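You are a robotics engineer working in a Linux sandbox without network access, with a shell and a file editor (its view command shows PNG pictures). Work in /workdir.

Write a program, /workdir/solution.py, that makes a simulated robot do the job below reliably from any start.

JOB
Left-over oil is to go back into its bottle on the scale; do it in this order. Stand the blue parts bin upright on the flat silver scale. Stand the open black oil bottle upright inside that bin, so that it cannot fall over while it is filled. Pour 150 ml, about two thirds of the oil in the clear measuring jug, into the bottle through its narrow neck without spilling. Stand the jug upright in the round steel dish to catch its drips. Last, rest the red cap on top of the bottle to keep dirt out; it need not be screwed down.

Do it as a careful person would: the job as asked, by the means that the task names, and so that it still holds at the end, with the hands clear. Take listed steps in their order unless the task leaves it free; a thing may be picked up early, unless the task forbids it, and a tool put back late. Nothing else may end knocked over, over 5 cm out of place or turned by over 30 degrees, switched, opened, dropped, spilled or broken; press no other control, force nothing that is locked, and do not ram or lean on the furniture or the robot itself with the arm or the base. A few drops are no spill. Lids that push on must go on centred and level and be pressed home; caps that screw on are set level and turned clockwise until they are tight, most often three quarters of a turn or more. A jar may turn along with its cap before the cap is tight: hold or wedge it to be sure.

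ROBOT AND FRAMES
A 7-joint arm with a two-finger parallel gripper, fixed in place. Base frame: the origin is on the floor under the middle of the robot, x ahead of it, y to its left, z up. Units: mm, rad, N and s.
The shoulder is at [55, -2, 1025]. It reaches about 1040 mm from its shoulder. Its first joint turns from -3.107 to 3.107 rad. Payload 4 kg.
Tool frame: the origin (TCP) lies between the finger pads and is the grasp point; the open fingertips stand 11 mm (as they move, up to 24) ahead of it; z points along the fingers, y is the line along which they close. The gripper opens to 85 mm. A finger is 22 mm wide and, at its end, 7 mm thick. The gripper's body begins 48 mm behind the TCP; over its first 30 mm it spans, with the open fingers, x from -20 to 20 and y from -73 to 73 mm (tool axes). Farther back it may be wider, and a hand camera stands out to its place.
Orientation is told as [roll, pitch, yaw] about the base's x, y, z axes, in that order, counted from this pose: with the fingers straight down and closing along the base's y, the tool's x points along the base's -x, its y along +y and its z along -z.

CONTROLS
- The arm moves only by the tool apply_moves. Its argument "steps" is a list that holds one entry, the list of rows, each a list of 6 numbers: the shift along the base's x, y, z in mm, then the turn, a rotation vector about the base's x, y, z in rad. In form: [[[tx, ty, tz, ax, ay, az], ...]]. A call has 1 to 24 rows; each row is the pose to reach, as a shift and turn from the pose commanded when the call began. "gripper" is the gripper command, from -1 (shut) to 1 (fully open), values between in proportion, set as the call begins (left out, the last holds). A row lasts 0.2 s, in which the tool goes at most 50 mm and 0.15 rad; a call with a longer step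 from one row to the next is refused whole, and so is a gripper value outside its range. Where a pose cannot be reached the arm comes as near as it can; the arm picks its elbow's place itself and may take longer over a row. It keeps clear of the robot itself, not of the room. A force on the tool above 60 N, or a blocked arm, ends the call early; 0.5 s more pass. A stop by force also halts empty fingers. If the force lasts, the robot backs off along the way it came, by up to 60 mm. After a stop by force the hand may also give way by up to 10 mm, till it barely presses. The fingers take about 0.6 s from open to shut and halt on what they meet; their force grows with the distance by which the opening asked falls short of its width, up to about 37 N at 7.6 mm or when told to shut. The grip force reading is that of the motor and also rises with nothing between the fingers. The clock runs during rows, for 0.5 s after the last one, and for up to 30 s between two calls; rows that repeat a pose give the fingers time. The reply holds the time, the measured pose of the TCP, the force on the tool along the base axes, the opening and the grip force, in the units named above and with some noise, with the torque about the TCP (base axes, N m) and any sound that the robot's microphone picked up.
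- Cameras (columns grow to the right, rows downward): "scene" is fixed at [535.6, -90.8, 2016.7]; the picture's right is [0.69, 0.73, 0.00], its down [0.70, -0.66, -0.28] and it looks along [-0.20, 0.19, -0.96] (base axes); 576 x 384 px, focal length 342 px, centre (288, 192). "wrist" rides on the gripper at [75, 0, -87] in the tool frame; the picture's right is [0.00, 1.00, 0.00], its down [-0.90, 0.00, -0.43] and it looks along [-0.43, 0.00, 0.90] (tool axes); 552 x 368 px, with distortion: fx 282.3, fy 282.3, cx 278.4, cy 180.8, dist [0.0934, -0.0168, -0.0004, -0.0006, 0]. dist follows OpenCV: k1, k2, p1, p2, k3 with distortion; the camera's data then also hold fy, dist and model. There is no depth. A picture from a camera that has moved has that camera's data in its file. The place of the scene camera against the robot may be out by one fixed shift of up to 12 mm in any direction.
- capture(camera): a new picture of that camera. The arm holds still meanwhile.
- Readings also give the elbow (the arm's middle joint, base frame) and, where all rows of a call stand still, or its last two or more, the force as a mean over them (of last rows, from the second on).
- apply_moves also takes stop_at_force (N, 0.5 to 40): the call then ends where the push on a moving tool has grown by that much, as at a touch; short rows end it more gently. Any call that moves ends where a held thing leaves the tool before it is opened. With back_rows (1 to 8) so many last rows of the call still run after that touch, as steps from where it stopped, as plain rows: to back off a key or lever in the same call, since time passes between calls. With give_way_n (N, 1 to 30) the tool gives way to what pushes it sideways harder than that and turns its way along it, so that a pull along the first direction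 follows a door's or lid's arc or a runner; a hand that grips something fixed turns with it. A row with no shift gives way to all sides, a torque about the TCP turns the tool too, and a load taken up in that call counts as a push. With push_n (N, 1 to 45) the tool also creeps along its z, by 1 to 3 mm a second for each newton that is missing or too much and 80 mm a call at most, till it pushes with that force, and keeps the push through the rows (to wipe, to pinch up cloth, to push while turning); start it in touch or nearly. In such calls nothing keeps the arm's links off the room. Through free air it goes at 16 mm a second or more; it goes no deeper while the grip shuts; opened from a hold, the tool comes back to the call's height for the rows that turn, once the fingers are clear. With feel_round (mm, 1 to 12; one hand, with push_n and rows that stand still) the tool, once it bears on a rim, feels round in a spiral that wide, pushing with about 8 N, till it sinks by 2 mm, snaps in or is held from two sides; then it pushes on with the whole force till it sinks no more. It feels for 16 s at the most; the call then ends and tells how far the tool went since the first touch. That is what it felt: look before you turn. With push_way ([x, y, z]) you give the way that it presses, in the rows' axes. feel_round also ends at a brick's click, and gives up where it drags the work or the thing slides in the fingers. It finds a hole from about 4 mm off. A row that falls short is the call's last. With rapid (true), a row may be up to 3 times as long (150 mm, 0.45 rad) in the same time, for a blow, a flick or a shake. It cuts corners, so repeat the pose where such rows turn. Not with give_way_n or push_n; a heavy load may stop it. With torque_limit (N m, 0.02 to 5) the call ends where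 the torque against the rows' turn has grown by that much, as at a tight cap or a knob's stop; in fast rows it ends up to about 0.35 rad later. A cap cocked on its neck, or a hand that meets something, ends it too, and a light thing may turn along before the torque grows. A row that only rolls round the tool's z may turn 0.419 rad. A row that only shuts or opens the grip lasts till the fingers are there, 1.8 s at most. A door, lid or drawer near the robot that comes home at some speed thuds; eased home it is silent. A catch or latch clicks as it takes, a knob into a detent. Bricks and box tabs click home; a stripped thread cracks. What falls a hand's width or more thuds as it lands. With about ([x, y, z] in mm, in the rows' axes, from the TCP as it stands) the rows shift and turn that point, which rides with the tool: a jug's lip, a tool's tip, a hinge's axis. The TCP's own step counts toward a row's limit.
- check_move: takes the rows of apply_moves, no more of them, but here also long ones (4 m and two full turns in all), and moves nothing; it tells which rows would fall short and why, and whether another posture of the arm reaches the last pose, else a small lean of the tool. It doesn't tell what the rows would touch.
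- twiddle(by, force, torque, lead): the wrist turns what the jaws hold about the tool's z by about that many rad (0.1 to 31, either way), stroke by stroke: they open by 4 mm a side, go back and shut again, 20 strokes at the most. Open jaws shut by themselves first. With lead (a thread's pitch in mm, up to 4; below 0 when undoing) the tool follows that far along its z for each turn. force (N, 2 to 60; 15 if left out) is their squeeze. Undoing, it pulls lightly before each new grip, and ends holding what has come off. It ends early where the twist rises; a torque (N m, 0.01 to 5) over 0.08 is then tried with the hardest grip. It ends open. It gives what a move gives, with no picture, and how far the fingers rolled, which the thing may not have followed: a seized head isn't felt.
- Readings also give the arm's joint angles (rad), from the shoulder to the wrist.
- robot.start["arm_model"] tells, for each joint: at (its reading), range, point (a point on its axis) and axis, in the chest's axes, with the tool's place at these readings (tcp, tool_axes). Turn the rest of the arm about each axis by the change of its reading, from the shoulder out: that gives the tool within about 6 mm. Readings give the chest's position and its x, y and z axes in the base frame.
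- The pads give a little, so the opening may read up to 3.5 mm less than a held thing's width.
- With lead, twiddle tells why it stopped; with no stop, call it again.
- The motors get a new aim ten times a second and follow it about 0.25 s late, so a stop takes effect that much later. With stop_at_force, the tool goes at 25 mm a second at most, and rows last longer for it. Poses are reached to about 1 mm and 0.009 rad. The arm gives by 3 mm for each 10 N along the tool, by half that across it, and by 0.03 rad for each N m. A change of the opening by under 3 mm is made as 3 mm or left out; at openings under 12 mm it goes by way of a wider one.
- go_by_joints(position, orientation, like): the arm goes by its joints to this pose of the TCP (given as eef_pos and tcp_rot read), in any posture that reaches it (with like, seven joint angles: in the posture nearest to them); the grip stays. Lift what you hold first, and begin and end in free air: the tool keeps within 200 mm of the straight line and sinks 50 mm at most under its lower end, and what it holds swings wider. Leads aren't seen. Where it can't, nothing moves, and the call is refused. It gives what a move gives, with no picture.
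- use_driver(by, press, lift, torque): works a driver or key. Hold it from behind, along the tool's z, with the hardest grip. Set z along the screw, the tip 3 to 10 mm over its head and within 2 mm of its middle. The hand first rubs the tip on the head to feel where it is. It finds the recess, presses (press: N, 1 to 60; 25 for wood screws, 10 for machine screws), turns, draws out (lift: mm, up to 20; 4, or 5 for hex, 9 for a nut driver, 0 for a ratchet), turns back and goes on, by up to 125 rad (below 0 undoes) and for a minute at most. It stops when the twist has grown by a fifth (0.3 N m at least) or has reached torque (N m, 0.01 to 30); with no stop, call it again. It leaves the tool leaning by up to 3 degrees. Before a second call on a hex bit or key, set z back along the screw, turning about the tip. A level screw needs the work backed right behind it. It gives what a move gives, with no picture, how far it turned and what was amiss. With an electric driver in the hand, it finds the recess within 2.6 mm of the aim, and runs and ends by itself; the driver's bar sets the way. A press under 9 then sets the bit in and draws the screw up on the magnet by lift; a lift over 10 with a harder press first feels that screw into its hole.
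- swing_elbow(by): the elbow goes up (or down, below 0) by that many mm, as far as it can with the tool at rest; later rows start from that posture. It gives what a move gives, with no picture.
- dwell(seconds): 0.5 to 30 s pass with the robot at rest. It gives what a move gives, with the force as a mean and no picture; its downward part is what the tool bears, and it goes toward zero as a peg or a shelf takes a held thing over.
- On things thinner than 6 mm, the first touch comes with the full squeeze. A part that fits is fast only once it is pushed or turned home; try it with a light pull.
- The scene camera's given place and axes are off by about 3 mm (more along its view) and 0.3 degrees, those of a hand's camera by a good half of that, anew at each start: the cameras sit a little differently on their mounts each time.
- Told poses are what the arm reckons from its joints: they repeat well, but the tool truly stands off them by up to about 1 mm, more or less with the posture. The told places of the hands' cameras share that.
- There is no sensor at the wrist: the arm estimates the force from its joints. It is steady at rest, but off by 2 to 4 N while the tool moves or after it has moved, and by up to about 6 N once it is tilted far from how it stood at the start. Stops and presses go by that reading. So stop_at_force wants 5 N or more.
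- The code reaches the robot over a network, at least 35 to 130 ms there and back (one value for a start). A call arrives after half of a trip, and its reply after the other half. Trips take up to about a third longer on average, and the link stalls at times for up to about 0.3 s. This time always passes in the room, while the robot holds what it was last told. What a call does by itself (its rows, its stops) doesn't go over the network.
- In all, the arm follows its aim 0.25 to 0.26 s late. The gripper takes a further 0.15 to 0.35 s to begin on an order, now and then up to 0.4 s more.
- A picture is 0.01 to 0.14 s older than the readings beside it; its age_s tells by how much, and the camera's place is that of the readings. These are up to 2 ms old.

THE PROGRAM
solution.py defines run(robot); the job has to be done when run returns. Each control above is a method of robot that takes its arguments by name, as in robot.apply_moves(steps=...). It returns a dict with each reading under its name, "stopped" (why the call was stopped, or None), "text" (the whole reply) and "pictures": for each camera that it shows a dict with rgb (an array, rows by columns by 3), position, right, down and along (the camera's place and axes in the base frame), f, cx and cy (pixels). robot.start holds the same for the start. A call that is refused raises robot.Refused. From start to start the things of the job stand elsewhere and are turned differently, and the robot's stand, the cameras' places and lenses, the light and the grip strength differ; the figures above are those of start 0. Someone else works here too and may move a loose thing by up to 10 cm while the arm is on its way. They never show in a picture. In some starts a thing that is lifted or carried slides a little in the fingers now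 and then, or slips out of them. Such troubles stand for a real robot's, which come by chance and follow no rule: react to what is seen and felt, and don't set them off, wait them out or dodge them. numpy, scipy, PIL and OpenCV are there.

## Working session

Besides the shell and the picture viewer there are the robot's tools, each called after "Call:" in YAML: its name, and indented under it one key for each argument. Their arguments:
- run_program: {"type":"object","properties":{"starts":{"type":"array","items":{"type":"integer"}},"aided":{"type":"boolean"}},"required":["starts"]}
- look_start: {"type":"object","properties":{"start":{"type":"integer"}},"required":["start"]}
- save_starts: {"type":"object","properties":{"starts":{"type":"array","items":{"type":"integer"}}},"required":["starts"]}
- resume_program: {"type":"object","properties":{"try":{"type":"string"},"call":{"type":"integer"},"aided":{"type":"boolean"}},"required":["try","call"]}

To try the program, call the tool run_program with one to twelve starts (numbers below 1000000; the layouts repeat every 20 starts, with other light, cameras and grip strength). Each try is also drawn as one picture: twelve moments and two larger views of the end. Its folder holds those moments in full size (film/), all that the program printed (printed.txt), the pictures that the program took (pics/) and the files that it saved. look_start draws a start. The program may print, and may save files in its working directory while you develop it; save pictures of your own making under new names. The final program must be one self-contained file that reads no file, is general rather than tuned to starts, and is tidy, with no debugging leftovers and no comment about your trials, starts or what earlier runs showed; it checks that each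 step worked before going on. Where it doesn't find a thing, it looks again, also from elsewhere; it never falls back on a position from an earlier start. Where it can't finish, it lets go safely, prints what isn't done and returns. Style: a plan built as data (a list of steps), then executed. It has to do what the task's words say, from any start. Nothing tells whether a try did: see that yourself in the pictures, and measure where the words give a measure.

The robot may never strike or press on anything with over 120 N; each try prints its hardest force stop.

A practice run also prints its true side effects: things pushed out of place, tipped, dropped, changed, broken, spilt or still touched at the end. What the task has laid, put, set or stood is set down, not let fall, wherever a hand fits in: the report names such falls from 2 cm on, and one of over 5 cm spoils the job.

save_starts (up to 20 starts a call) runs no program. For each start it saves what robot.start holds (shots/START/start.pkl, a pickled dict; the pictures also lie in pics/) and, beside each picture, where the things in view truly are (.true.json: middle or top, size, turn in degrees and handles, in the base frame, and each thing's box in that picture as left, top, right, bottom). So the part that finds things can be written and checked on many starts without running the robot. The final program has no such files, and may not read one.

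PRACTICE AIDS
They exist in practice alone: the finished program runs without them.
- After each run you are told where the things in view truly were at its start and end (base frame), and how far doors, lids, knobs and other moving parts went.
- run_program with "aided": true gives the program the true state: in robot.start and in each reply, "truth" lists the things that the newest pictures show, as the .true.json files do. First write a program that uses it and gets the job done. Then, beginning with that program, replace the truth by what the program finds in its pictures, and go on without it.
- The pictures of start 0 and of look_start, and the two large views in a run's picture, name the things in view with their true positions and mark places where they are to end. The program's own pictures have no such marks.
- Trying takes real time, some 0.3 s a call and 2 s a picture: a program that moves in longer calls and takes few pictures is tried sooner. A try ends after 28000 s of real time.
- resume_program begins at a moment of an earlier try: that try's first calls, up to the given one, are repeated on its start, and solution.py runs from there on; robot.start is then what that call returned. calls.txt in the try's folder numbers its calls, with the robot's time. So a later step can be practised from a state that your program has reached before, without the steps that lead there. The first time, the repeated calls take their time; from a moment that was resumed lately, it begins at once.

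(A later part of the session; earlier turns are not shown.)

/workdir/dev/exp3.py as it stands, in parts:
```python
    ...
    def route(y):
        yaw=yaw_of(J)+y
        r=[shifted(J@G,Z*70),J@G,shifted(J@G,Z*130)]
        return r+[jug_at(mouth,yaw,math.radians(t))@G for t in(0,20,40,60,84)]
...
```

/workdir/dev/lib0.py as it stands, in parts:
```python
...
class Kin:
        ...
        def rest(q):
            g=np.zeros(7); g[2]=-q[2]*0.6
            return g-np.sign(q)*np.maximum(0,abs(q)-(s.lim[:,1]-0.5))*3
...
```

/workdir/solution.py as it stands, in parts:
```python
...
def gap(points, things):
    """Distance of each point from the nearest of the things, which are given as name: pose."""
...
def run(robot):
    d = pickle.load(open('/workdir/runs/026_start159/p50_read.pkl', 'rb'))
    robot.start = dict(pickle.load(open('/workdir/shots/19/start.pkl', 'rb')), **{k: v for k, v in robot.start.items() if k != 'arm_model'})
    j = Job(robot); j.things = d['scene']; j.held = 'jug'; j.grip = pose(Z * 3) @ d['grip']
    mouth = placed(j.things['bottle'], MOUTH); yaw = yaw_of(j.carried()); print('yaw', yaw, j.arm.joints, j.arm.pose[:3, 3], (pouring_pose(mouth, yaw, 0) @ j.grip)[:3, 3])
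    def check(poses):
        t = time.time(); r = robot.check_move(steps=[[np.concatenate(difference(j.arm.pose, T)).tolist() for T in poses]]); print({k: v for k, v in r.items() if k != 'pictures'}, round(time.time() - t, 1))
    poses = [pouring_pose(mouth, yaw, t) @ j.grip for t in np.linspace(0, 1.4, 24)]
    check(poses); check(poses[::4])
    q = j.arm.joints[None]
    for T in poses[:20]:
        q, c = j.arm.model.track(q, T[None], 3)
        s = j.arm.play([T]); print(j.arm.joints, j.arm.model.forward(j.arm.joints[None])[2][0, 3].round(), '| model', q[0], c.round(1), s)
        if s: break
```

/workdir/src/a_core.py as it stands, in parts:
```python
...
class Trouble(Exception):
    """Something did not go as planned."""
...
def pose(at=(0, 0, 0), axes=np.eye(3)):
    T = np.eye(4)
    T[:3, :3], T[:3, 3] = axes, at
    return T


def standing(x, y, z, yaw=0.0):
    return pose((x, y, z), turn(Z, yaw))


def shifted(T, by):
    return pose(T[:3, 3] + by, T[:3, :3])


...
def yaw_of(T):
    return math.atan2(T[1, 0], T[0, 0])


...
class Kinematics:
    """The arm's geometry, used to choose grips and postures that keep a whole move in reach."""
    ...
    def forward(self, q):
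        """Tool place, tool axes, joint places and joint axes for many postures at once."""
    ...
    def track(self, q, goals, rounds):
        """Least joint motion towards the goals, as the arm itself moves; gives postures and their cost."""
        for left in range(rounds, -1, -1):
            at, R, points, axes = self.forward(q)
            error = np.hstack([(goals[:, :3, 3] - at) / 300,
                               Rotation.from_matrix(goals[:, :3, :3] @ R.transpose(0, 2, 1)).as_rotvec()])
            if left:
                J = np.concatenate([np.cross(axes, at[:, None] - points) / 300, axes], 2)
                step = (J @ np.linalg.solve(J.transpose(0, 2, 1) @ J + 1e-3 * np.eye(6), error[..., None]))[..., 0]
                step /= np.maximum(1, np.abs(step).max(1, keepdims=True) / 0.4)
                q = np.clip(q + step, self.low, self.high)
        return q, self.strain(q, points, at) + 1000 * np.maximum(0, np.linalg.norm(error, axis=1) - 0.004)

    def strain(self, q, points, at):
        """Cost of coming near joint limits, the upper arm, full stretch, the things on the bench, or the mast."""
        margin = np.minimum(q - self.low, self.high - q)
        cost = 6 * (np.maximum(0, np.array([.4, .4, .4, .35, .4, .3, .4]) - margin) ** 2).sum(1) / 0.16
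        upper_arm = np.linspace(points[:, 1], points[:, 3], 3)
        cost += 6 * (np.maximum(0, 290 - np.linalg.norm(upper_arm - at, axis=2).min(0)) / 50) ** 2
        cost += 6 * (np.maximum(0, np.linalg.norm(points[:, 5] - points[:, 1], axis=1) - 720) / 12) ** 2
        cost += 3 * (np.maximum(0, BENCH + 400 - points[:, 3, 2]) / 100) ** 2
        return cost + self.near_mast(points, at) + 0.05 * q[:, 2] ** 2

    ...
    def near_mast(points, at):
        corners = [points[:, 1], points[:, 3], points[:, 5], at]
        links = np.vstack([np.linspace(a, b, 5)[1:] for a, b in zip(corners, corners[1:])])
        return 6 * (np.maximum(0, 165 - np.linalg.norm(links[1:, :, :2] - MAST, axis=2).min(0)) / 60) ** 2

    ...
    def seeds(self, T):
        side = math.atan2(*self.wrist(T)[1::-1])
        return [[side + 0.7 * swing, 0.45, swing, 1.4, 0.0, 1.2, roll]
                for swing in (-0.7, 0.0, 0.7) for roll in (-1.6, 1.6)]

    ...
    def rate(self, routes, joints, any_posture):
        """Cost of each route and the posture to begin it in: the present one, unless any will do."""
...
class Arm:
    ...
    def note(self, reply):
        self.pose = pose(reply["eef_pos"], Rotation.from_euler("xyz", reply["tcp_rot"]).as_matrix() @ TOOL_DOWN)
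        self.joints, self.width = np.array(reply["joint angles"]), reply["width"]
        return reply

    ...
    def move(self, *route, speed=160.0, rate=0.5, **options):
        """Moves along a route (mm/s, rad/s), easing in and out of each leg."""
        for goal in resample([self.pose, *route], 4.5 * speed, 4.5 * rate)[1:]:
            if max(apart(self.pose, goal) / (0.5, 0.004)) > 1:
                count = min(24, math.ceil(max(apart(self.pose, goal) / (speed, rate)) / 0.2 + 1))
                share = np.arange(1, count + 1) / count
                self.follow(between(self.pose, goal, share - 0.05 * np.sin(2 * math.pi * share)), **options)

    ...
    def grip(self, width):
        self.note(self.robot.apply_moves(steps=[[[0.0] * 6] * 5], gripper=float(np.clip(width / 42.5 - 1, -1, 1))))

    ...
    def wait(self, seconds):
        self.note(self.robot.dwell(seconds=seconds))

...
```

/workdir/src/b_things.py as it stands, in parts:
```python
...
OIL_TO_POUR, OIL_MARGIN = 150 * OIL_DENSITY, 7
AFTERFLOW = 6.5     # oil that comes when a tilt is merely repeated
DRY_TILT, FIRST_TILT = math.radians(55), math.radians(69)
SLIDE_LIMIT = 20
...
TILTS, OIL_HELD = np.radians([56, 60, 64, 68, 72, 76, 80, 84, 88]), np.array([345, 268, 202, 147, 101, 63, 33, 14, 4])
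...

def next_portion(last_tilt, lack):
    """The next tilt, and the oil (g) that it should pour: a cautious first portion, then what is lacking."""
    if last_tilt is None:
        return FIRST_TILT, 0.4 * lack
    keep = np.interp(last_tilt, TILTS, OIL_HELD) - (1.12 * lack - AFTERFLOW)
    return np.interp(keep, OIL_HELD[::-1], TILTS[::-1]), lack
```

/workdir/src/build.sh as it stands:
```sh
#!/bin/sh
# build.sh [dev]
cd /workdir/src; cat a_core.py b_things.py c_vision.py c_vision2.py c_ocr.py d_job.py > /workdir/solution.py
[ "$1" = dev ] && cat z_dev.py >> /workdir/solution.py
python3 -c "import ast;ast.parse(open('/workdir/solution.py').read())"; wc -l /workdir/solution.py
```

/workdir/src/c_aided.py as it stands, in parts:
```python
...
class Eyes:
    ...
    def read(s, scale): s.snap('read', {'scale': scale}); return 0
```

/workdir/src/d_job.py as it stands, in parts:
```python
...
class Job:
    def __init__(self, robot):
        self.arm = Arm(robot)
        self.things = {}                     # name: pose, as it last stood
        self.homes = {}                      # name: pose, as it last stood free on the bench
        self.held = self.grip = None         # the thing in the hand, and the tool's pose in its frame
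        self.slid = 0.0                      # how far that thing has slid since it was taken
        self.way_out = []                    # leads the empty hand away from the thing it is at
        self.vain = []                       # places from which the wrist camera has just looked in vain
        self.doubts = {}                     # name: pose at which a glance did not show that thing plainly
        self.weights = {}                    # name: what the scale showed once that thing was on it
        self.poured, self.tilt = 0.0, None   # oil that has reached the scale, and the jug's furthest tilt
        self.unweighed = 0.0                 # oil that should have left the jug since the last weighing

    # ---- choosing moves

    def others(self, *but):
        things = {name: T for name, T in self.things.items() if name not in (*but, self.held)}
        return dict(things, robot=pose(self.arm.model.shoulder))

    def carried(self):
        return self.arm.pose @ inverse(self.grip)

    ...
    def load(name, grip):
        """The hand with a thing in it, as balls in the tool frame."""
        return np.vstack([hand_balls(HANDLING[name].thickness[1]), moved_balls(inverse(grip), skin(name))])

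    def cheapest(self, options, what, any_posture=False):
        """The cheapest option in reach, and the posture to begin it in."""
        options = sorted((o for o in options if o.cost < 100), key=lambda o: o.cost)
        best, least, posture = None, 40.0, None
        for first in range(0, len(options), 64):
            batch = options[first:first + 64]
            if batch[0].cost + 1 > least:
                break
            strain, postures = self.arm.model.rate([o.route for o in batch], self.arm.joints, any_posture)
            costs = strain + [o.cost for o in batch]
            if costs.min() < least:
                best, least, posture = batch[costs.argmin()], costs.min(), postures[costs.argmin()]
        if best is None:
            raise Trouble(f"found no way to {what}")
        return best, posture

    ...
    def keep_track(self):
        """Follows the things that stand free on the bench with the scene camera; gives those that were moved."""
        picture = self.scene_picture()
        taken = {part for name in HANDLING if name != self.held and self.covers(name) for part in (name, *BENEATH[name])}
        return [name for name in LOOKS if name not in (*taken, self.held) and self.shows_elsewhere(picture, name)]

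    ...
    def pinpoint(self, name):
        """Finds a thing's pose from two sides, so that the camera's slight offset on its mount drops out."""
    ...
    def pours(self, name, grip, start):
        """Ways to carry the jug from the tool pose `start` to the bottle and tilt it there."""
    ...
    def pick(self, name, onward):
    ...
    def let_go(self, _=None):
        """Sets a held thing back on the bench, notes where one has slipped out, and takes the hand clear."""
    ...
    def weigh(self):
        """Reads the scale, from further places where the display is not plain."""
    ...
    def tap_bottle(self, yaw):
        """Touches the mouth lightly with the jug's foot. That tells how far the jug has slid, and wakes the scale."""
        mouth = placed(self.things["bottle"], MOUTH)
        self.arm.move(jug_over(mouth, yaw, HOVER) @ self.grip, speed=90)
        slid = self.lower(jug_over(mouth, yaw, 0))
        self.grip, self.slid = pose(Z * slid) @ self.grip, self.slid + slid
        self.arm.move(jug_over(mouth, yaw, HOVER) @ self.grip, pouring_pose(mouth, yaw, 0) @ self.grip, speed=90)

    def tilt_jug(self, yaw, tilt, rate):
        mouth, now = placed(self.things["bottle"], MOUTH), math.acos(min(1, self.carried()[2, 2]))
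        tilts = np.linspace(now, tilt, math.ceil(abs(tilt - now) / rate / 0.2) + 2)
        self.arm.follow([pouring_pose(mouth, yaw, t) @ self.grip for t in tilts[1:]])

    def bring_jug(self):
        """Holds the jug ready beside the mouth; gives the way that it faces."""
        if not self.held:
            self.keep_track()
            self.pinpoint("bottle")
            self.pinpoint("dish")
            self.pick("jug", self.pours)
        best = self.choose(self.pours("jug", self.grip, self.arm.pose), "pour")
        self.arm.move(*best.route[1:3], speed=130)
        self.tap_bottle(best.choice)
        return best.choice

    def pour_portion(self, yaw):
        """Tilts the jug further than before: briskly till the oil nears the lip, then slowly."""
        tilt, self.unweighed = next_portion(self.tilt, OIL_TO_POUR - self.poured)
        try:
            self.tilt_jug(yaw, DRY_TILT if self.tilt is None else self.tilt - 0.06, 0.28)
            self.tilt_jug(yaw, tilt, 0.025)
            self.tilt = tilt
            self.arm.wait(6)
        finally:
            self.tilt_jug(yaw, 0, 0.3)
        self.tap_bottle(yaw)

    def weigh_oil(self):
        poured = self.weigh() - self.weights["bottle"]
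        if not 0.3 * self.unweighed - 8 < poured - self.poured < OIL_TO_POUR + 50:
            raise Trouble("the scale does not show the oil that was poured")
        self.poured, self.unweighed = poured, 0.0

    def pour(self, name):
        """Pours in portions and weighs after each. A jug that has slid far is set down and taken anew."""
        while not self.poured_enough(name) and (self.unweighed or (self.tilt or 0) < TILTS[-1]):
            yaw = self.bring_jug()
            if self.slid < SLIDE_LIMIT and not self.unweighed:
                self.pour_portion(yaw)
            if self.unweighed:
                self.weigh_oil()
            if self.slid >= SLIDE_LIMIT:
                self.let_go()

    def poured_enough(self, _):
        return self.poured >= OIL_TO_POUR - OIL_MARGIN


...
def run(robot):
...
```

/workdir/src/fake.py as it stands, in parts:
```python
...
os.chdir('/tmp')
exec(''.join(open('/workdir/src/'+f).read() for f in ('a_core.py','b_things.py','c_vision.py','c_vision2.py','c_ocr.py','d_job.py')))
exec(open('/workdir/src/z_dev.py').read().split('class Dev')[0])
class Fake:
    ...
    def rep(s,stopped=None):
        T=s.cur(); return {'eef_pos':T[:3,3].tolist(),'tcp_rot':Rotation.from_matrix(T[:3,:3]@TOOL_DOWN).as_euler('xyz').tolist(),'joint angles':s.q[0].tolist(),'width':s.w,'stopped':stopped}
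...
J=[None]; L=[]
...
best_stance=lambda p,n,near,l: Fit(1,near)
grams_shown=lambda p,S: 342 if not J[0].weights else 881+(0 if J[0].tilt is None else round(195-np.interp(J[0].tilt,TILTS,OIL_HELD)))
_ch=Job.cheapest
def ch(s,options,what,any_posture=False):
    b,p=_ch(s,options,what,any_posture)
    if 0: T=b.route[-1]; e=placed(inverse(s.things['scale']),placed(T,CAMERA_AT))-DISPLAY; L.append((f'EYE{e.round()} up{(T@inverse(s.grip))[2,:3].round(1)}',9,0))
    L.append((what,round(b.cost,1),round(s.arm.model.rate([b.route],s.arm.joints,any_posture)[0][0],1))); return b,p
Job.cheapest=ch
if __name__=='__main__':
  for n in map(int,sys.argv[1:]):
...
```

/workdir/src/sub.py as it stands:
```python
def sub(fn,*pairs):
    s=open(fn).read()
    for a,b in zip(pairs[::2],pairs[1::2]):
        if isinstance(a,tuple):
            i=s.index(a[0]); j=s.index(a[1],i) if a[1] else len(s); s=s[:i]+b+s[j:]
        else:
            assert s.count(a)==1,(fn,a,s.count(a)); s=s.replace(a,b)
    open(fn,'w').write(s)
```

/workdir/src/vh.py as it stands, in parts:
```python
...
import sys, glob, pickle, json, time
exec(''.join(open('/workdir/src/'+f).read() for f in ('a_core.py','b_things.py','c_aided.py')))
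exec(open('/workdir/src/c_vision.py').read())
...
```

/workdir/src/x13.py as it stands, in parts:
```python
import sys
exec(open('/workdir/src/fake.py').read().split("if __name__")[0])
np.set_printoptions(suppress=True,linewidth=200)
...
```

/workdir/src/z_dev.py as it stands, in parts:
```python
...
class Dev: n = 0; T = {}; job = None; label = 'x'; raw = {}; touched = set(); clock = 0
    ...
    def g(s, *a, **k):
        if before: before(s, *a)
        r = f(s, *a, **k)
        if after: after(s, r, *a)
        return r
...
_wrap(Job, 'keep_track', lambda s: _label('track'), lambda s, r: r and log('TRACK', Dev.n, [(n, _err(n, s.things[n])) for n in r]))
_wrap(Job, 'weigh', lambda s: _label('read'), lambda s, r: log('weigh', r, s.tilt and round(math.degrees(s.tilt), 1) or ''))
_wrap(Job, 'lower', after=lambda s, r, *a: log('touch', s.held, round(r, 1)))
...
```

```bash
cd /workdir/src; head -4 ../runs/027_start159/printed.txt | cut -c1-1500; export OMP_NUM_THREADS=1; cat > x14.py <<'E'
import sys
exec(open('/workdir/src/fake.py').read().split("if __name__")[0])
np.set_printoptions(suppress=True,linewidth=200,precision=2)
d=pickle.load(open('/workdir/runs/026_start159/p50_read.pkl','rb')); F=Fake(19); F.q=np.array([[0.77,0.03,0.75,1.76,-1.07,0.83,1.26]]); j=Job(F); J[0]=j; j.arm.note(F.rep()); j.things=dict(d['scene']); j.held='jug'; j.grip=d['grip']
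print(j.arm.pose[:3,3],yaw_of(j.carried()))
O=j.pours('jug',j.grip,j.arm.pose); c,_=j.arm.model.rate([o.route for o in O],j.arm.joints,False)
for o,k in zip(O,c):
    if o.cost+k<60: print(round(o.choice,2),round(o.cost,1),round(k,1))
E
python3 x14.py
```

```text
yaw -0.7772061681359483 [ 0.79  0.01  0.73  1.78 -1.04  0.76  1.29] [ 562.6  219.7 1222.9] [ 563.49  220.31 1222.57]
{'stopped': None, 'text': 'every row is in reach', 'every row is in reach': '', 'truth': [{'name': 'parts bin', 'centre': [418.0, 375.0, 940.0], 'size': [150.0, 235.0, 125.0], 'yaw': -136.0, 'tilt': 0, 'foot_top_z': [878.0, 1003.0], 'handles': [[338.0, 457.0, 943.0]]}, {'name': 'kitchen scale pan', 'top': [416.0, 359.0, 878.0], 'size': [146.0, 140.0], 'yaw': -45.0}, {'name': 'motor oil bottle', 'centre': [418.0, 374.0, 993.0], 'size': [117.0, 58.0, 223.0], 'yaw': -46.0, 'tilt': 0, 'foot_top_z': [882.0, 1105.0]}, {'name': 'tub', 'top': [418.0, 375.0, 882.0], 'size': [136.0, 221.0], 'yaw': -136.0}, {'name': 'measuring jug', 'centre': [510.0, 280.0, 1218.0], 'size': [173.0, 120.0, 145.0], 'yaw': -42.0, 'tilt': 2, 'foot_top_z': [1143.0, 1293.0], 'handles': [[569.0, 225.0, 1226.0]]}, {'name': 'dish', 'top': [792.0, -71.0, 874.0], 'size': [94.0, 94.0], 'yaw': -45.0}, {'name': 'lid', 'centre': [622.0, 269.0, 871.0], 'size': [40.0, 40.0, 22.0], 'yaw': -45.0, 'tilt': 0, 'foot_top_z': [860.0, 882.0]}, {'name': 'kitchen scale tare button', 'centre': [381.0, 247.0, 879.0], 'handles': [[381.0, 247.0, 881.0]], 'moves': 'slides', 'axis': [0.0, 0.0, -1.0], 'now': -0.0, 'shut_open': [0.0, 2.0]}, {'name': 'kitchen scale', 'centre': [403.0, 346.0, 869.0], 'size': [170.0, 220.0, 18.0], 'yaw': -45.0, 'tilt': 0, 'foot_top_z': [860.0, 878.0]}]} 0.4
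{'stopped': None, 'text': 'every row is in reach', 'every row is in reach': '', 'truth': [{'name': 'parts bin', 'centre': [418.0, 375.0, 940.0], 'size': [150.0, 235.0, 125.0], 'yaw': -136.0, 'tilt': 0, 'foot_top_z': [878.0, 1003.0], 'handles': [[338.0, 457.0, 943.0]]}, {'name': 'kitchen scale pan', 'top': [416.0, 359.0, 878.0], 'size': [146.0, 140.0], 'yaw': -45.0}, {'name': 'motor oil bottle', 'centre': [418.0, 374.0, 993.0], 'size': [117.0, 58.0, 223.0], 'yaw': -46.0, 'tilt': 0, 'foot_top_z': [882.0, 1105.0]}, {'name': 'tub', 'top': [418.0, 375.0, 882.0], 'size': [136.0, 221.0], 'yaw': -136.0}, {'name': 'measuring jug', 'centre': [510.0, 280.0, 1218.0], 'size': [173.0, 120.0, 145.0], 'yaw': -42.0, 'tilt': 2, 'foot_top_z': [1143.0, 1293.0], 'handles': [[569.0, 226.0, 1226.0]]}, {'name': 'dish', 'top': [792.0, -71.0, 874.0], 'size': [94.0, 94.0], 'yaw': -45.0}, {'name': 'lid', 'centre': [622.0, 269.0, 871.0], 'size': [40.0, 40.0, 22.0], 'yaw': -45.0, 'tilt': 0, 'foot_top_z': [860.0, 882.0]}, {'name': 'kitchen scale tare button', 'centre': [381.0, 247.0, 879.0], 'handles': [[381.0, 247.0, 881.0]], 'moves': 'slides', 'axis': [0.0, 0.0, -1.0], 'now': -0.0, 'shut_open': [0.0, 2.0]}, {'name': 'kitchen scale', 'centre': [403.0, 346.0, 869.0], 'size': [170.0, 220.0, 18.0], 'yaw': -45.0, 'tilt': 0, 'foot_top_z': [860.0, 878.0]}]} 0.4
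[ 0.78  0.02  0.73  1.78 -1.06  0.78  1.29] [  74.    3. 1445.] | model [ 0.78  0.02  0.73  1.78 -1.06  0.77  1.3 ] [0.] None
[ 561.63  219.13 1224.46] -0.7769118021818375
4.19 1.3 36.8
4.45 1.1 43.2
4.71 0.8 46.8
4.97 0.5 42.4
5.24 0.3 38.1
5.5 0.1 35.6
```

```bash
cd /workdir/src; export OMP_NUM_THREADS=1; cat > x15.py <<'E'
import sys
exec(open('/workdir/src/fake.py').read().split("if __name__")[0])
np.set_printoptions(suppress=True,linewidth=200)
_tr=Kinematics.track; S={}
_am=Fake.apply_moves
def am(s,steps,**k):
    K=s.K
    def tr(q,g,r):
        q2,c=_tr(K,q,g,r); at,R,p,_=K.forward(q2); h=J[0].held if J[0] else None; key='jug' if h=='jug' else 'other'
        e=S.setdefault(key,dict(q6=9,mast=0,lim=9,err=0,dq=0,elb=9999))
        e['q6']=min(e['q6'],abs(q2[0,5])); e['mast']=max(e['mast'],K.near_mast(p,at)[0]); e['lim']=min(e['lim'],np.minimum(q2-K.low,K.high-q2).min()); e['err']=max(e['err'],np.linalg.norm(at[0]-g[0,:3,3])); e['dq']=max(e['dq'],np.abs(q2-q).max()); e['elb']=min(e['elb'],p[0,3,2]); return q2,c
    K.track=tr; r=_am(s,steps,**k); del K.track; return r
Fake.apply_moves=am
for a in sys.argv[1:]:
    n=int(a); rng=np.random.default_rng(n); S.clear(); L.clear()
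    def mv(T):
        if n>=20:
            for k in T: T[k]=shifted(T[k]@standing(0,0,0,rng.uniform(-.15,.15)),np.append(rng.uniform(-8,8,2),0))
    f=Fake(n%20,mv); t=time.time()
    with contextlib.redirect_stdout(io.StringIO()) as o: run(f)
    if 'Could' in o.getvalue(): print(o.getvalue()[:300])
    print(n,round(time.time()-t),' | '.join(k+' '+' '.join(f'{x}={y:.2g}' if y<99 else f'{x}={y:.0f}' for x,y in e.items()) for k,e in S.items()),' '.join(f"{a[0][:4]}:{a[1]}+{a[2]}" for a in L if a[0] in('pour','take the jug')),flush=True)
E
cat > both.sh <<'E'
#!/bin/sh
# both.sh script args... : splits the args over two processes
s=$1; shift; a=; b=; i=0; for x in "$@"; do if [ $((i%2)) = 0 ]; then a="$a $x"; else b="$b $x"; fi; i=$((i+1)); done
export OMP_NUM_THREADS=1; python3 $s $a > /tmp/f1 2>&1 & python3 $s $b > /tmp/f2 2>&1; wait; cat /tmp/f1 /tmp/f2 | sort -n
E
chmod +x both.sh; ./both.sh x15.py 0 1 2 3 5 6 11 12 13 14 15 17 19 39
```

```text
0 21 other q6=0.34 mast=0.019 lim=0.12 err=9.8e-05 dq=0.13 elb=1266 | jug q6=0.00047 mast=0 lim=0.24 err=2.9e-06 dq=0.11 elb=1261 take:1.6+0.6 pour:0.8+0.2 pour:0.0+0.2
1 22 other q6=0.6 mast=0.019 lim=0.16 err=3.7e-05 dq=0.12 elb=1290 | jug q6=0.0039 mast=0 lim=0.32 err=0.00066 dq=0.16 elb=1285 take:1.3+0.7 pour:0.5+0.1 pour:0.0+0.1
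2 23 other q6=0.46 mast=0.77 lim=0.16 err=2.7e-05 dq=0.13 elb=1243 | jug q6=0.0012 mast=0 lim=0.17 err=2.6e-06 dq=0.14 elb=1238 take:1.6+0.5 pour:0.8+0.2 pour:0.0+0.2
3 23 other q6=0.42 mast=0.11 lim=0 err=0.0015 dq=0.12 elb=1270 | jug q6=0.17 mast=0 lim=0.1 err=3.3e-07 dq=0.089 elb=1265 take:1.8+0.6 pour:1.0+0.3 pour:0.0+0.4
5 22 other q6=0.0025 mast=0.14 lim=0.12 err=4.7e-05 dq=0.12 elb=1237 | jug q6=0.0042 mast=0 lim=0.3 err=0.0014 dq=0.16 elb=1226 take:1.3+1.2 pour:0.5+0.2 pour:0.0+0.2
6 22 other q6=0.65 mast=0 lim=0.021 err=4.8e-05 dq=0.13 elb=1265 | jug q6=0.017 mast=0 lim=0.18 err=0.14 dq=0.17 elb=1260 take:0.8+0.3 pour:0.0+0.1 pour:0.0+0.1
11 22 other q6=0.11 mast=0.052 lim=0.065 err=0.00012 dq=0.16 elb=1241 | jug q6=0.0053 mast=0 lim=0.33 err=2.4e-05 dq=0.11 elb=1241 take:1.0+0.4 pour:0.3+0.2 pour:0.0+0.2
12 22 other q6=0.18 mast=0.064 lim=0.081 err=7.9e-05 dq=0.13 elb=1248 | jug q6=0.0013 mast=0 lim=0.18 err=0.00055 dq=0.13 elb=1244 take:1.5+0.7 pour:0.8+0.3 pour:0.0+0.3
13 23 other q6=0.35 mast=0 lim=0.075 err=9.5e-06 dq=0.12 elb=1296 | jug q6=0.071 mast=0 lim=0 err=3.1 dq=0.27 elb=1195 take:1.3+0.6 pour:0.5+0.3 pour:0.3+7.2
14 22 other q6=0.039 mast=0.0037 lim=0.16 err=8e-05 dq=0.13 elb=1211 | jug q6=0.00088 mast=0 lim=0.3 err=0.0002 dq=0.13 elb=1196 take:1.3+1.6 pour:0.5+0.2 pour:0.0+0.2
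15 22 other q6=8.7e-06 mast=0.012 lim=0.043 err=1.5e-05 dq=0.13 elb=1248 | jug q6=0.00043 mast=0.12 lim=0.35 err=0.0077 dq=0.19 elb=1248 take:1.0+0.6 pour:0.3+0.3 pour:0.0+0.3
17 22 other q6=0.2 mast=0 lim=0.15 err=6.2e-05 dq=0.14 elb=1205 | jug q6=0.0019 mast=0 lim=0.33 err=0.00073 dq=0.12 elb=1209 take:1.1+1.8 pour:0.3+0.3 pour:0.0+0.2
19 21 other q6=0.64 mast=0.33 lim=0.029 err=3.9e-05 dq=0.15 elb=1254 | jug q6=0.006 mast=0 lim=0.28 err=0.036 dq=0.13 elb=1248 take:0.7+0.3 pour:0.0+0.0 pour:0.0+0.0
39 21 other q6=0.64 mast=0.44 lim=0.033 err=6.7e-05 dq=0.15 elb=1250 | jug q6=0.008 mast=0 lim=0.24 err=1.7 dq=0.33 elb=1244 take:0.5+0.3 pour:0.1+0.0 pour:0.0+0.0
```

```bash
cd /workdir/src; export OMP_NUM_THREADS=1; python3 - <<'E'
exec(open('/workdir/src/vh.py').read())
K=Kinematics(load('/workdir/shots/19/start.pkl'))
def sig(q):
    at,R,p,a=K.forward(np.array(q,float)); J=np.concatenate([np.cross(a,at[:,None]-p)/300,a],2); return np.sqrt(np.linalg.eigvalsh(J.transpose(0,2,1)@J)[:,0]).round(3)
print(sig([[0.18,-0.09,-0.27,2.04,-0.44,0,1.18],[0.86,-0.09,0.48,1.99,-0.75,0.16,1.42],[0.81,-0.01,0.7,1.83,-1.03,0.64,1.37],[-0.3,-0.16,-0.98,2.09,-1.1,-0.37,2.06],[0,.8,0,.35,0,1.5,0],[0,.8,0,.6,0,1.5,0],[0,.5,0,1.5,0,1.2,0],[0,.5,0,2,0,0,0],[0,.5,0,2,1.2,0,0],[0,.5,0,2,1.5,0,0],[0,.3,0,2,.5,0,0],[0,0,1.5,1.5,0,1.2,0]]))
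import glob
Q=[load(f)['joints'] for f in glob.glob('/workdir/runs/025_start*/p*.pkl')]; print(np.percentile(sig(Q),[0,1,5,20,50]))
E
```

```text
[0.037 0.059 0.196 0.122 0.114 0.19  0.41  0.207 0.059 0.012 0.105 0.043]
[0.12    0.14586 0.19205 0.2574  0.3395 ]
```

```bash
cd /workdir/src; export OMP_NUM_THREADS=1; python3 - <<'E'
from sub import sub
sub('a_core.py',
('            if left:\n','    def strain(self'),'''            J = np.concatenate([np.cross(axes, at[:, None] - points) / 300, axes], 2)
            mobility = J.transpose(0, 2, 1) @ J
            if left:
                step = (J @ np.linalg.solve(mobility + 1e-3 * np.eye(6), error[..., None]))[..., 0]
                step /= np.maximum(1, np.abs(step).max(1, keepdims=True) / 0.4)
                q = np.clip(q + step, self.low, self.high)
        singular = np.maximum(0, 1 - np.sqrt(np.abs(np.linalg.eigvalsh(mobility)[:, 0])) / 0.16)
        miss = np.maximum(0, np.linalg.norm(error, axis=1) - 0.004)
        return q, self.strain(q, points, at) + 12 * singular ** 2 + 1000 * miss

''',
"""        cost += 6 * (np.maximum(0, np.linalg.norm(points[:, 5] - points[:, 1], axis=1) - 720) / 12) ** 2
""","",
"the upper arm, full stretch, the things","the upper arm, the things")
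sub('x15.py',"e['q6']=min(e['q6'],abs(q2[0,5]))","Jm=np.concatenate([np.cross(_,at[:,None]-p)/300,_],2); e['sig']=min(e['sig'],np.linalg.svd(Jm[0])[1][-1])","q6=9","sig=9")
E
./both.sh x15.py 0 1 2 3 5 6 11 12 13 14 15 17 19 39
```

```text
0 22 other sig=0.2 mast=0.019 lim=0.12 err=7.5e-06 dq=0.12 elb=1266 | jug sig=0.23 mast=0 lim=0.24 err=2.9e-06 dq=0.11 elb=1261 take:1.6+0.5 pour:0.8+0.2 pour:0.0+0.2
1 23 other sig=0.18 mast=0.019 lim=0.16 err=1.6e-05 dq=0.12 elb=1286 | jug sig=0.13 mast=0 lim=0.32 err=4.9e-05 dq=0.16 elb=1281 take:1.6+0.7 pour:0.8+0.1 pour:0.0+0.5
2 22 other sig=0.15 mast=0.77 lim=0.16 err=2.5e-05 dq=0.14 elb=1243 | jug sig=0.21 mast=0 lim=0.17 err=2.6e-06 dq=0.14 elb=1238 take:1.6+0.5 pour:0.8+0.2 pour:0.0+0.2
3 23 other sig=0.18 mast=0.11 lim=0 err=0.0015 dq=0.12 elb=1270 | jug sig=0.26 mast=0 lim=0.1 err=3.3e-07 dq=0.089 elb=1265 take:1.8+0.6 pour:1.0+0.3 pour:0.0+0.4
5 23 other sig=0.15 mast=0.14 lim=0.12 err=4.7e-05 dq=0.12 elb=1237 | jug sig=0.086 mast=0 lim=0.3 err=0.0014 dq=0.16 elb=1226 take:1.3+3.3 pour:0.5+2.6 pour:0.0+2.6
6 23 other sig=0.15 mast=0.25 lim=0.021 err=4.8e-05 dq=0.13 elb=1253 | jug sig=0.21 mast=0 lim=0.31 err=1.1e-06 dq=0.11 elb=1248 take:1.3+0.6 pour:0.5+0.2 pour:0.0+0.2
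11 22 other sig=0.13 mast=0.052 lim=0.065 err=0.00012 dq=0.16 elb=1241 | jug sig=0.17 mast=0 lim=0.33 err=2.4e-05 dq=0.11 elb=1241 take:1.0+0.4 pour:0.3+0.2 pour:0.0+0.2
12 22 other sig=0.13 mast=0.064 lim=0.081 err=7.9e-05 dq=0.13 elb=1247 | jug sig=0.11 mast=0 lim=0.21 err=0.00017 dq=0.13 elb=1243 take:1.5+0.7 pour:0.8+0.3 pour:0.0+0.3
13 22 other sig=0.19 mast=0 lim=0.075 err=5e-06 dq=0.12 elb=1235 | jug sig=0.28 mast=0 lim=0.37 err=4.2e-07 dq=0.088 elb=1239 take:1.6+0.7 pour:0.8+0.2 pour:0.0+0.2
14 21 other sig=0.13 mast=0.0037 lim=0.16 err=8e-05 dq=0.13 elb=1211 | jug sig=0.11 mast=0 lim=0.3 err=0.0002 dq=0.13 elb=1196 take:1.3+2.1 pour:0.5+1.4 pour:0.0+1.4
15 21 other sig=0.18 mast=0.012 lim=0.043 err=1.5e-05 dq=0.13 elb=1248 | jug sig=0.071 mast=0.12 lim=0.35 err=0.0077 dq=0.19 elb=1248 take:1.0+0.6 pour:0.3+0.3 pour:0.0+0.3
17 22 other sig=0.14 mast=0 lim=0.15 err=6e-05 dq=0.14 elb=1205 | jug sig=0.17 mast=0 lim=0.33 err=1.5e-05 dq=0.095 elb=1209 take:1.3+1.8 pour:0.5+0.3 pour:0.0+0.3
19 21 other sig=0.15 mast=0.33 lim=0.029 err=3.9e-05 dq=0.15 elb=1254 | jug sig=0.2 mast=0 lim=0.42 err=1.1e-06 dq=0.094 elb=1248 take:1.2+0.4 pour:0.5+0.2 pour:0.0+0.2
39 21 other sig=0.14 mast=0.44 lim=0.033 err=4.7e-05 dq=0.15 elb=1252 | jug sig=0.18 mast=0 lim=0.38 err=2.9e-06 dq=0.098 elb=1247 take:1.0+0.4 pour:0.6+0.2 pour:0.0+0.2
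```

```bash
cd /workdir/src; export OMP_NUM_THREADS=1; python3 - <<'E'
from sub import sub
sub('a_core.py',"for swing in (-0.7, 0.0, 0.7) for roll","for swing in (-1.3, -0.65, 0.0, 0.65, 1.3) for roll",".min(0)) / 60) ** 2",".min(0)) / 45) ** 2")
sub('b_things.py',('def next_portion',None),'''def tilt_that_leaves(oil):
    return np.interp(oil, OIL_HELD[::-1], TILTS[::-1])


def next_portion(stock, poured):
    """A tilt at which no oil comes yet, the tilt to go on to, and the oil that this should pour.

    The first portion is a cautious one. It shows how much oil there is, so that the next can make up the rest."""
    lack = OIL_TO_POUR - poured
    if stock is None:
        return DRY_TILT, FIRST_TILT, lack - 0.6 * OIL_TO_POUR
    left = stock - poured
    return tilt_that_leaves(left) - 0.06, tilt_that_leaves(left - 1.12 * lack + AFTERFLOW), lack
''')
sub('d_job.py',
('        self.poured, self.tilt = 0.0','    # ---- choosing'),'''        self.poured, self.stock = 0.0, None  # oil that has reached the scale, and all that the jug held
        self.unweighed = None                # (tilt or None if broken off, oil due) of a portion not yet weighed

''',
'''    def cheapest(self, options, what, any_posture=False):''','''    def cheapest(self, options, what, any_posture=False, least=40.0):''',
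"        best, least, posture = None, 40.0, None\n","        best = posture = None\n",
('    def bring_jug(self','    def poured_enough'),'''    def bring_jug(self):
        """Holds the jug ready beside the mouth; gives the way that it faces. An awkward posture calls for a new grip."""
        bearable = 10 if self.held else 40
        if not self.held:
            self.keep_track()
            self.pinpoint("bottle")
            self.pinpoint("dish")
            self.pick("jug", self.pours)
        best, _ = self.cheapest(self.pours("jug", self.grip, self.arm.pose), "pour", least=bearable)
        self.arm.move(*best.route[1:3], speed=130)
        self.tap_bottle(best.choice)
        return best.choice

    def pour_portion(self, yaw):
        """Tilts the jug further than before: briskly till the oil nears the lip, then slowly."""
        dry, tilt, due = next_portion(self.stock, self.poured)
        self.unweighed = None, 0
        try:
            self.tilt_jug(yaw, dry, 0.28)
            self.tilt_jug(yaw, tilt, 0.025)
            self.arm.wait(6)
            self.unweighed = tilt, due
        finally:
            self.tilt_jug(yaw, 0, 0.3)
        self.tap_bottle(yaw)

    def weigh_oil(self):
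        (tilt, due), poured = self.unweighed, self.weigh() - self.weights["bottle"]
        if not 0.3 * due - 8 < poured - self.poured < OIL_TO_POUR + 50:
            raise Trouble("the scale does not show the oil that was poured")
        self.poured, self.unweighed = poured, None
        if tilt:
            self.stock = poured + np.interp(tilt, TILTS, OIL_HELD)

    def pour(self, name):
        """Pours in portions and weighs after each. A jug that has slid far is set down and taken anew."""
        while not self.poured_enough(name):
            if self.stock and self.stock - self.poured < OIL_MARGIN:
                raise Trouble("the jug is empty")
            yaw = self.bring_jug()
            if self.slid < SLIDE_LIMIT and not self.unweighed:
                self.pour_portion(yaw)
            if self.unweighed:
                self.weigh_oil()
            if self.slid >= SLIDE_LIMIT:
                self.let_go()

''')
sub('z_dev.py',"s.tilt and round(math.degrees(s.tilt), 1) or ''","s.unweighed and s.unweighed[0] and round(math.degrees(s.unweighed[0]), 1) or ''")
sub('fake.py',"(0 if J[0].tilt is None else round(195-np.interp(J[0].tilt,TILTS,OIL_HELD)))","(0 if not J[0].unweighed else round(195-np.interp(J[0].unweighed[0],TILTS,OIL_HELD)))",
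"def ch(s,options,what,any_posture=False):\n    b,p=_ch(s,options,what,any_posture)","def ch(s,options,what,any_posture=False,least=40):\n    b,p=_ch(s,options,what,any_posture,least)")
E
./both.sh x15.py 0 1 2 3 5 6 11 12 13 14 15 17 19 39 21 25 34 35 32 37
```

```text
0 21 other sig=0.18 mast=0.034 lim=0.12 err=7.7e-06 dq=0.12 elb=1267 | jug sig=0.22 mast=0 lim=0.24 err=2.9e-06 dq=0.11 elb=1262 take:1.6+0.5 pour:0.8+0.2 pour:0.0+0.2
1 22 other sig=0.17 mast=0.034 lim=0.16 err=1.6e-05 dq=0.12 elb=1286 | jug sig=0.13 mast=0 lim=0.32 err=4.9e-05 dq=0.16 elb=1281 take:1.6+0.6 pour:0.8+0.1 pour:0.0+0.5
2 21 other sig=0.15 mast=0.028 lim=0.16 err=2.5e-05 dq=0.14 elb=1245 | jug sig=0.23 mast=0 lim=0.16 err=1.3e-06 dq=0.14 elb=1240 take:1.3+0.8 pour:0.8+0.3 pour:0.0+0.2
3 21 other sig=0.15 mast=0.93 lim=0 err=0.0015 dq=0.12 elb=1272 | jug sig=0.25 mast=0 lim=0.098 err=3.3e-07 dq=0.088 elb=1267 take:1.8+2.9 pour:1.0+0.4 pour:0.0+0.7
5 21 other sig=0.14 mast=0.093 lim=0.14 err=4.6e-05 dq=0.12 elb=1163 | jug sig=0.14 mast=0.68 lim=0.18 err=2e-05 dq=0.18 elb=1200 take:0.8+3.6 pour:0.3+0.8 pour:0.0+0.3
6 21 other sig=0.15 mast=0.32 lim=0.021 err=5.3e-05 dq=0.13 elb=1253 | jug sig=0.15 mast=0 lim=0.25 err=1.3e-05 dq=0.11 elb=1247 take:1.3+0.5 pour:0.5+0.2 pour:0.0+0.2
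11 21 other sig=0.14 mast=0.032 lim=0.066 err=0.00011 dq=0.13 elb=1245 | jug sig=0.17 mast=0 lim=0.33 err=2.4e-05 dq=0.11 elb=1242 take:1.0+0.4 pour:0.3+0.2 pour:0.0+0.2
12 22 other sig=0.13 mast=0.11 lim=0.084 err=7.3e-05 dq=0.13 elb=1247 | jug sig=0.1 mast=0 lim=0.19 err=0.00038 dq=0.13 elb=1243 take:1.5+2.9 pour:0.8+0.3 pour:0.0+0.3
13 22 other sig=0.19 mast=0 lim=0.075 err=4.9e-06 dq=0.12 elb=1239 | jug sig=0.23 mast=0 lim=0.37 err=5e-07 dq=0.1 elb=1245 take:1.6+0.7 pour:0.8+0.2 pour:0.0+0.2
14 22 other sig=0.13 mast=0.55 lim=0.16 err=8e-05 dq=0.13 elb=1213 | jug sig=0.11 mast=0 lim=0.3 err=0.00011 dq=0.12 elb=1208 take:1.3+2.0 pour:0.5+1.4 pour:0.0+1.3
15 24 other sig=0.18 mast=0.0017 lim=0.1 err=1.8e-05 dq=0.13 elb=1252 | jug sig=0.16 mast=0 lim=0.33 err=1.2e-05 dq=0.11 elb=1248 take:1.0+5.1 pour:0.3+0.3 pour:0.0+0.3
17 25 other sig=0.13 mast=0 lim=0.15 err=0.00015 dq=0.14 elb=1194 | jug sig=0.17 mast=0 lim=0.33 err=1.4e-05 dq=0.11 elb=1231 take:1.3+1.2 pour:0.5+0.3 pour:0.0+0.3
19 25 other sig=0.15 mast=0.42 lim=0.03 err=3.9e-05 dq=0.15 elb=1253 | jug sig=0.13 mast=0 lim=0.41 err=5.7e-05 dq=0.11 elb=1248 take:0.9+0.5 pour:0.3+0.3 pour:0.0+0.3
21 26 other sig=0.12 mast=0.006 lim=0.027 err=0.00018 dq=0.13 elb=1215 | jug sig=0.18 mast=0 lim=0.24 err=9.3e-06 dq=0.12 elb=1221 take:1.3+1.3 pour:0.8+0.1 pour:0.0+0.1
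25 26 other sig=0.13 mast=0.077 lim=0.12 err=0.00013 dq=0.13 elb=1247 | jug sig=0.12 mast=0 lim=0.32 err=4.7e-05 dq=0.09 elb=1248 take:1.1+1.9 pour:0.4+1.0 pour:0.0+0.9
32 25 other sig=0.23 mast=0.11 lim=0.11 err=2.7e-06 dq=0.12 elb=1188 | jug sig=0.23 mast=0 lim=0.29 err=2.1e-07 dq=0.09 elb=1191 take:0.7+2.5 pour:0.6+0.3 pour:0.0+0.3
34 26 other sig=0.15 mast=0.15 lim=0.11 err=2.3e-05 dq=0.14 elb=1230 | jug sig=0.17 mast=0 lim=0.3 err=2.8e-05 dq=0.11 elb=1234 take:0.8+1.3 pour:0.4+0.3 pour:0.0+0.3
35 26 other sig=0.13 mast=0.0014 lim=0.12 err=8.2e-05 dq=0.16 elb=1252 | jug sig=0.13 mast=0 lim=0.26 err=4.2e-05 dq=0.13 elb=1255 take:1.8+0.6 pour:0.3+0.3 pour:0.0+0.3
37 26 other sig=0.14 mast=0 lim=0.11 err=5.9e-05 dq=0.14 elb=1221 | jug sig=0.18 mast=0 lim=0.34 err=9.3e-06 dq=0.11 elb=1224 take:1.8+0.7 pour:0.4+0.1 pour:0.0+0.1
39 25 other sig=0.14 mast=0.57 lim=0.034 err=4.7e-05 dq=0.15 elb=1241 | jug sig=0.16 mast=0 lim=0.36 err=5.1e-06 dq=0.098 elb=1235 take:1.0+0.4 pour:0.6+0.2 pour:0.0+0.2
```

```bash
cd /workdir/src; export OMP_NUM_THREADS=1; python3 - <<'E'
from sub import sub
sub('x15.py',"e['mast']=max","e['gap']=min(e['gap'],gap(np.vstack([np.linspace(p[0,1],p[0,3],6),np.linspace(p[0,3],p[0,5],6)]),{k:v for k,v in J[0].things.items() if k!=h}).min() if J[0] else 999); e['mast']=max","sig=9,","sig=9,gap=999,")
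E
./both.sh x15.py 0 1 2 3 5 6 11 12 13 14 15 17 19 39 21 25 34 35 32 37 | sed -E 's/ (sig|mast|lim|err|dq)=[^ ]*//g; s/ take.*//'; ./build.sh dev; sed 's/@MODE@/target/' z_fault.py >> ../solution.py
```

```text
0 26 other gap=244 elb=1267 | jug gap=259 elb=1262
1 27 other gap=199 elb=1286 | jug gap=273 elb=1281
2 26 other gap=245 elb=1245 | jug gap=279 elb=1240
3 26 other gap=213 elb=1272 | jug gap=274 elb=1267
5 25 other gap=172 elb=1163 | jug gap=198 elb=1200
6 26 other gap=198 elb=1253 | jug gap=273 elb=1247
11 26 other gap=199 elb=1245 | jug gap=279 elb=1242
12 25 other gap=213 elb=1247 | jug gap=234 elb=1243
13 26 other gap=244 elb=1239 | jug gap=250 elb=1245
14 26 other gap=199 elb=1213 | jug gap=273 elb=1208
15 26 other gap=198 elb=1252 | jug gap=273 elb=1248
17 25 other gap=198 elb=1194 | jug gap=279 elb=1231
19 27 other gap=197 elb=1253 | jug gap=273 elb=1248
21 25 other gap=199 elb=1215 | jug gap=279 elb=1221
25 24 other gap=193 elb=1247 | jug gap=251 elb=1248
32 24 other gap=206 elb=1188 | jug gap=252 elb=1191
34 24 other gap=219 elb=1230 | jug gap=260 elb=1234
35 23 other gap=204 elb=1252 | jug gap=270 elb=1255
37 25 other gap=237 elb=1221 | jug gap=258 elb=1224
39 27 other gap=200 elb=1241 | jug gap=265 elb=1235
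1508 /workdir/solution.py
```

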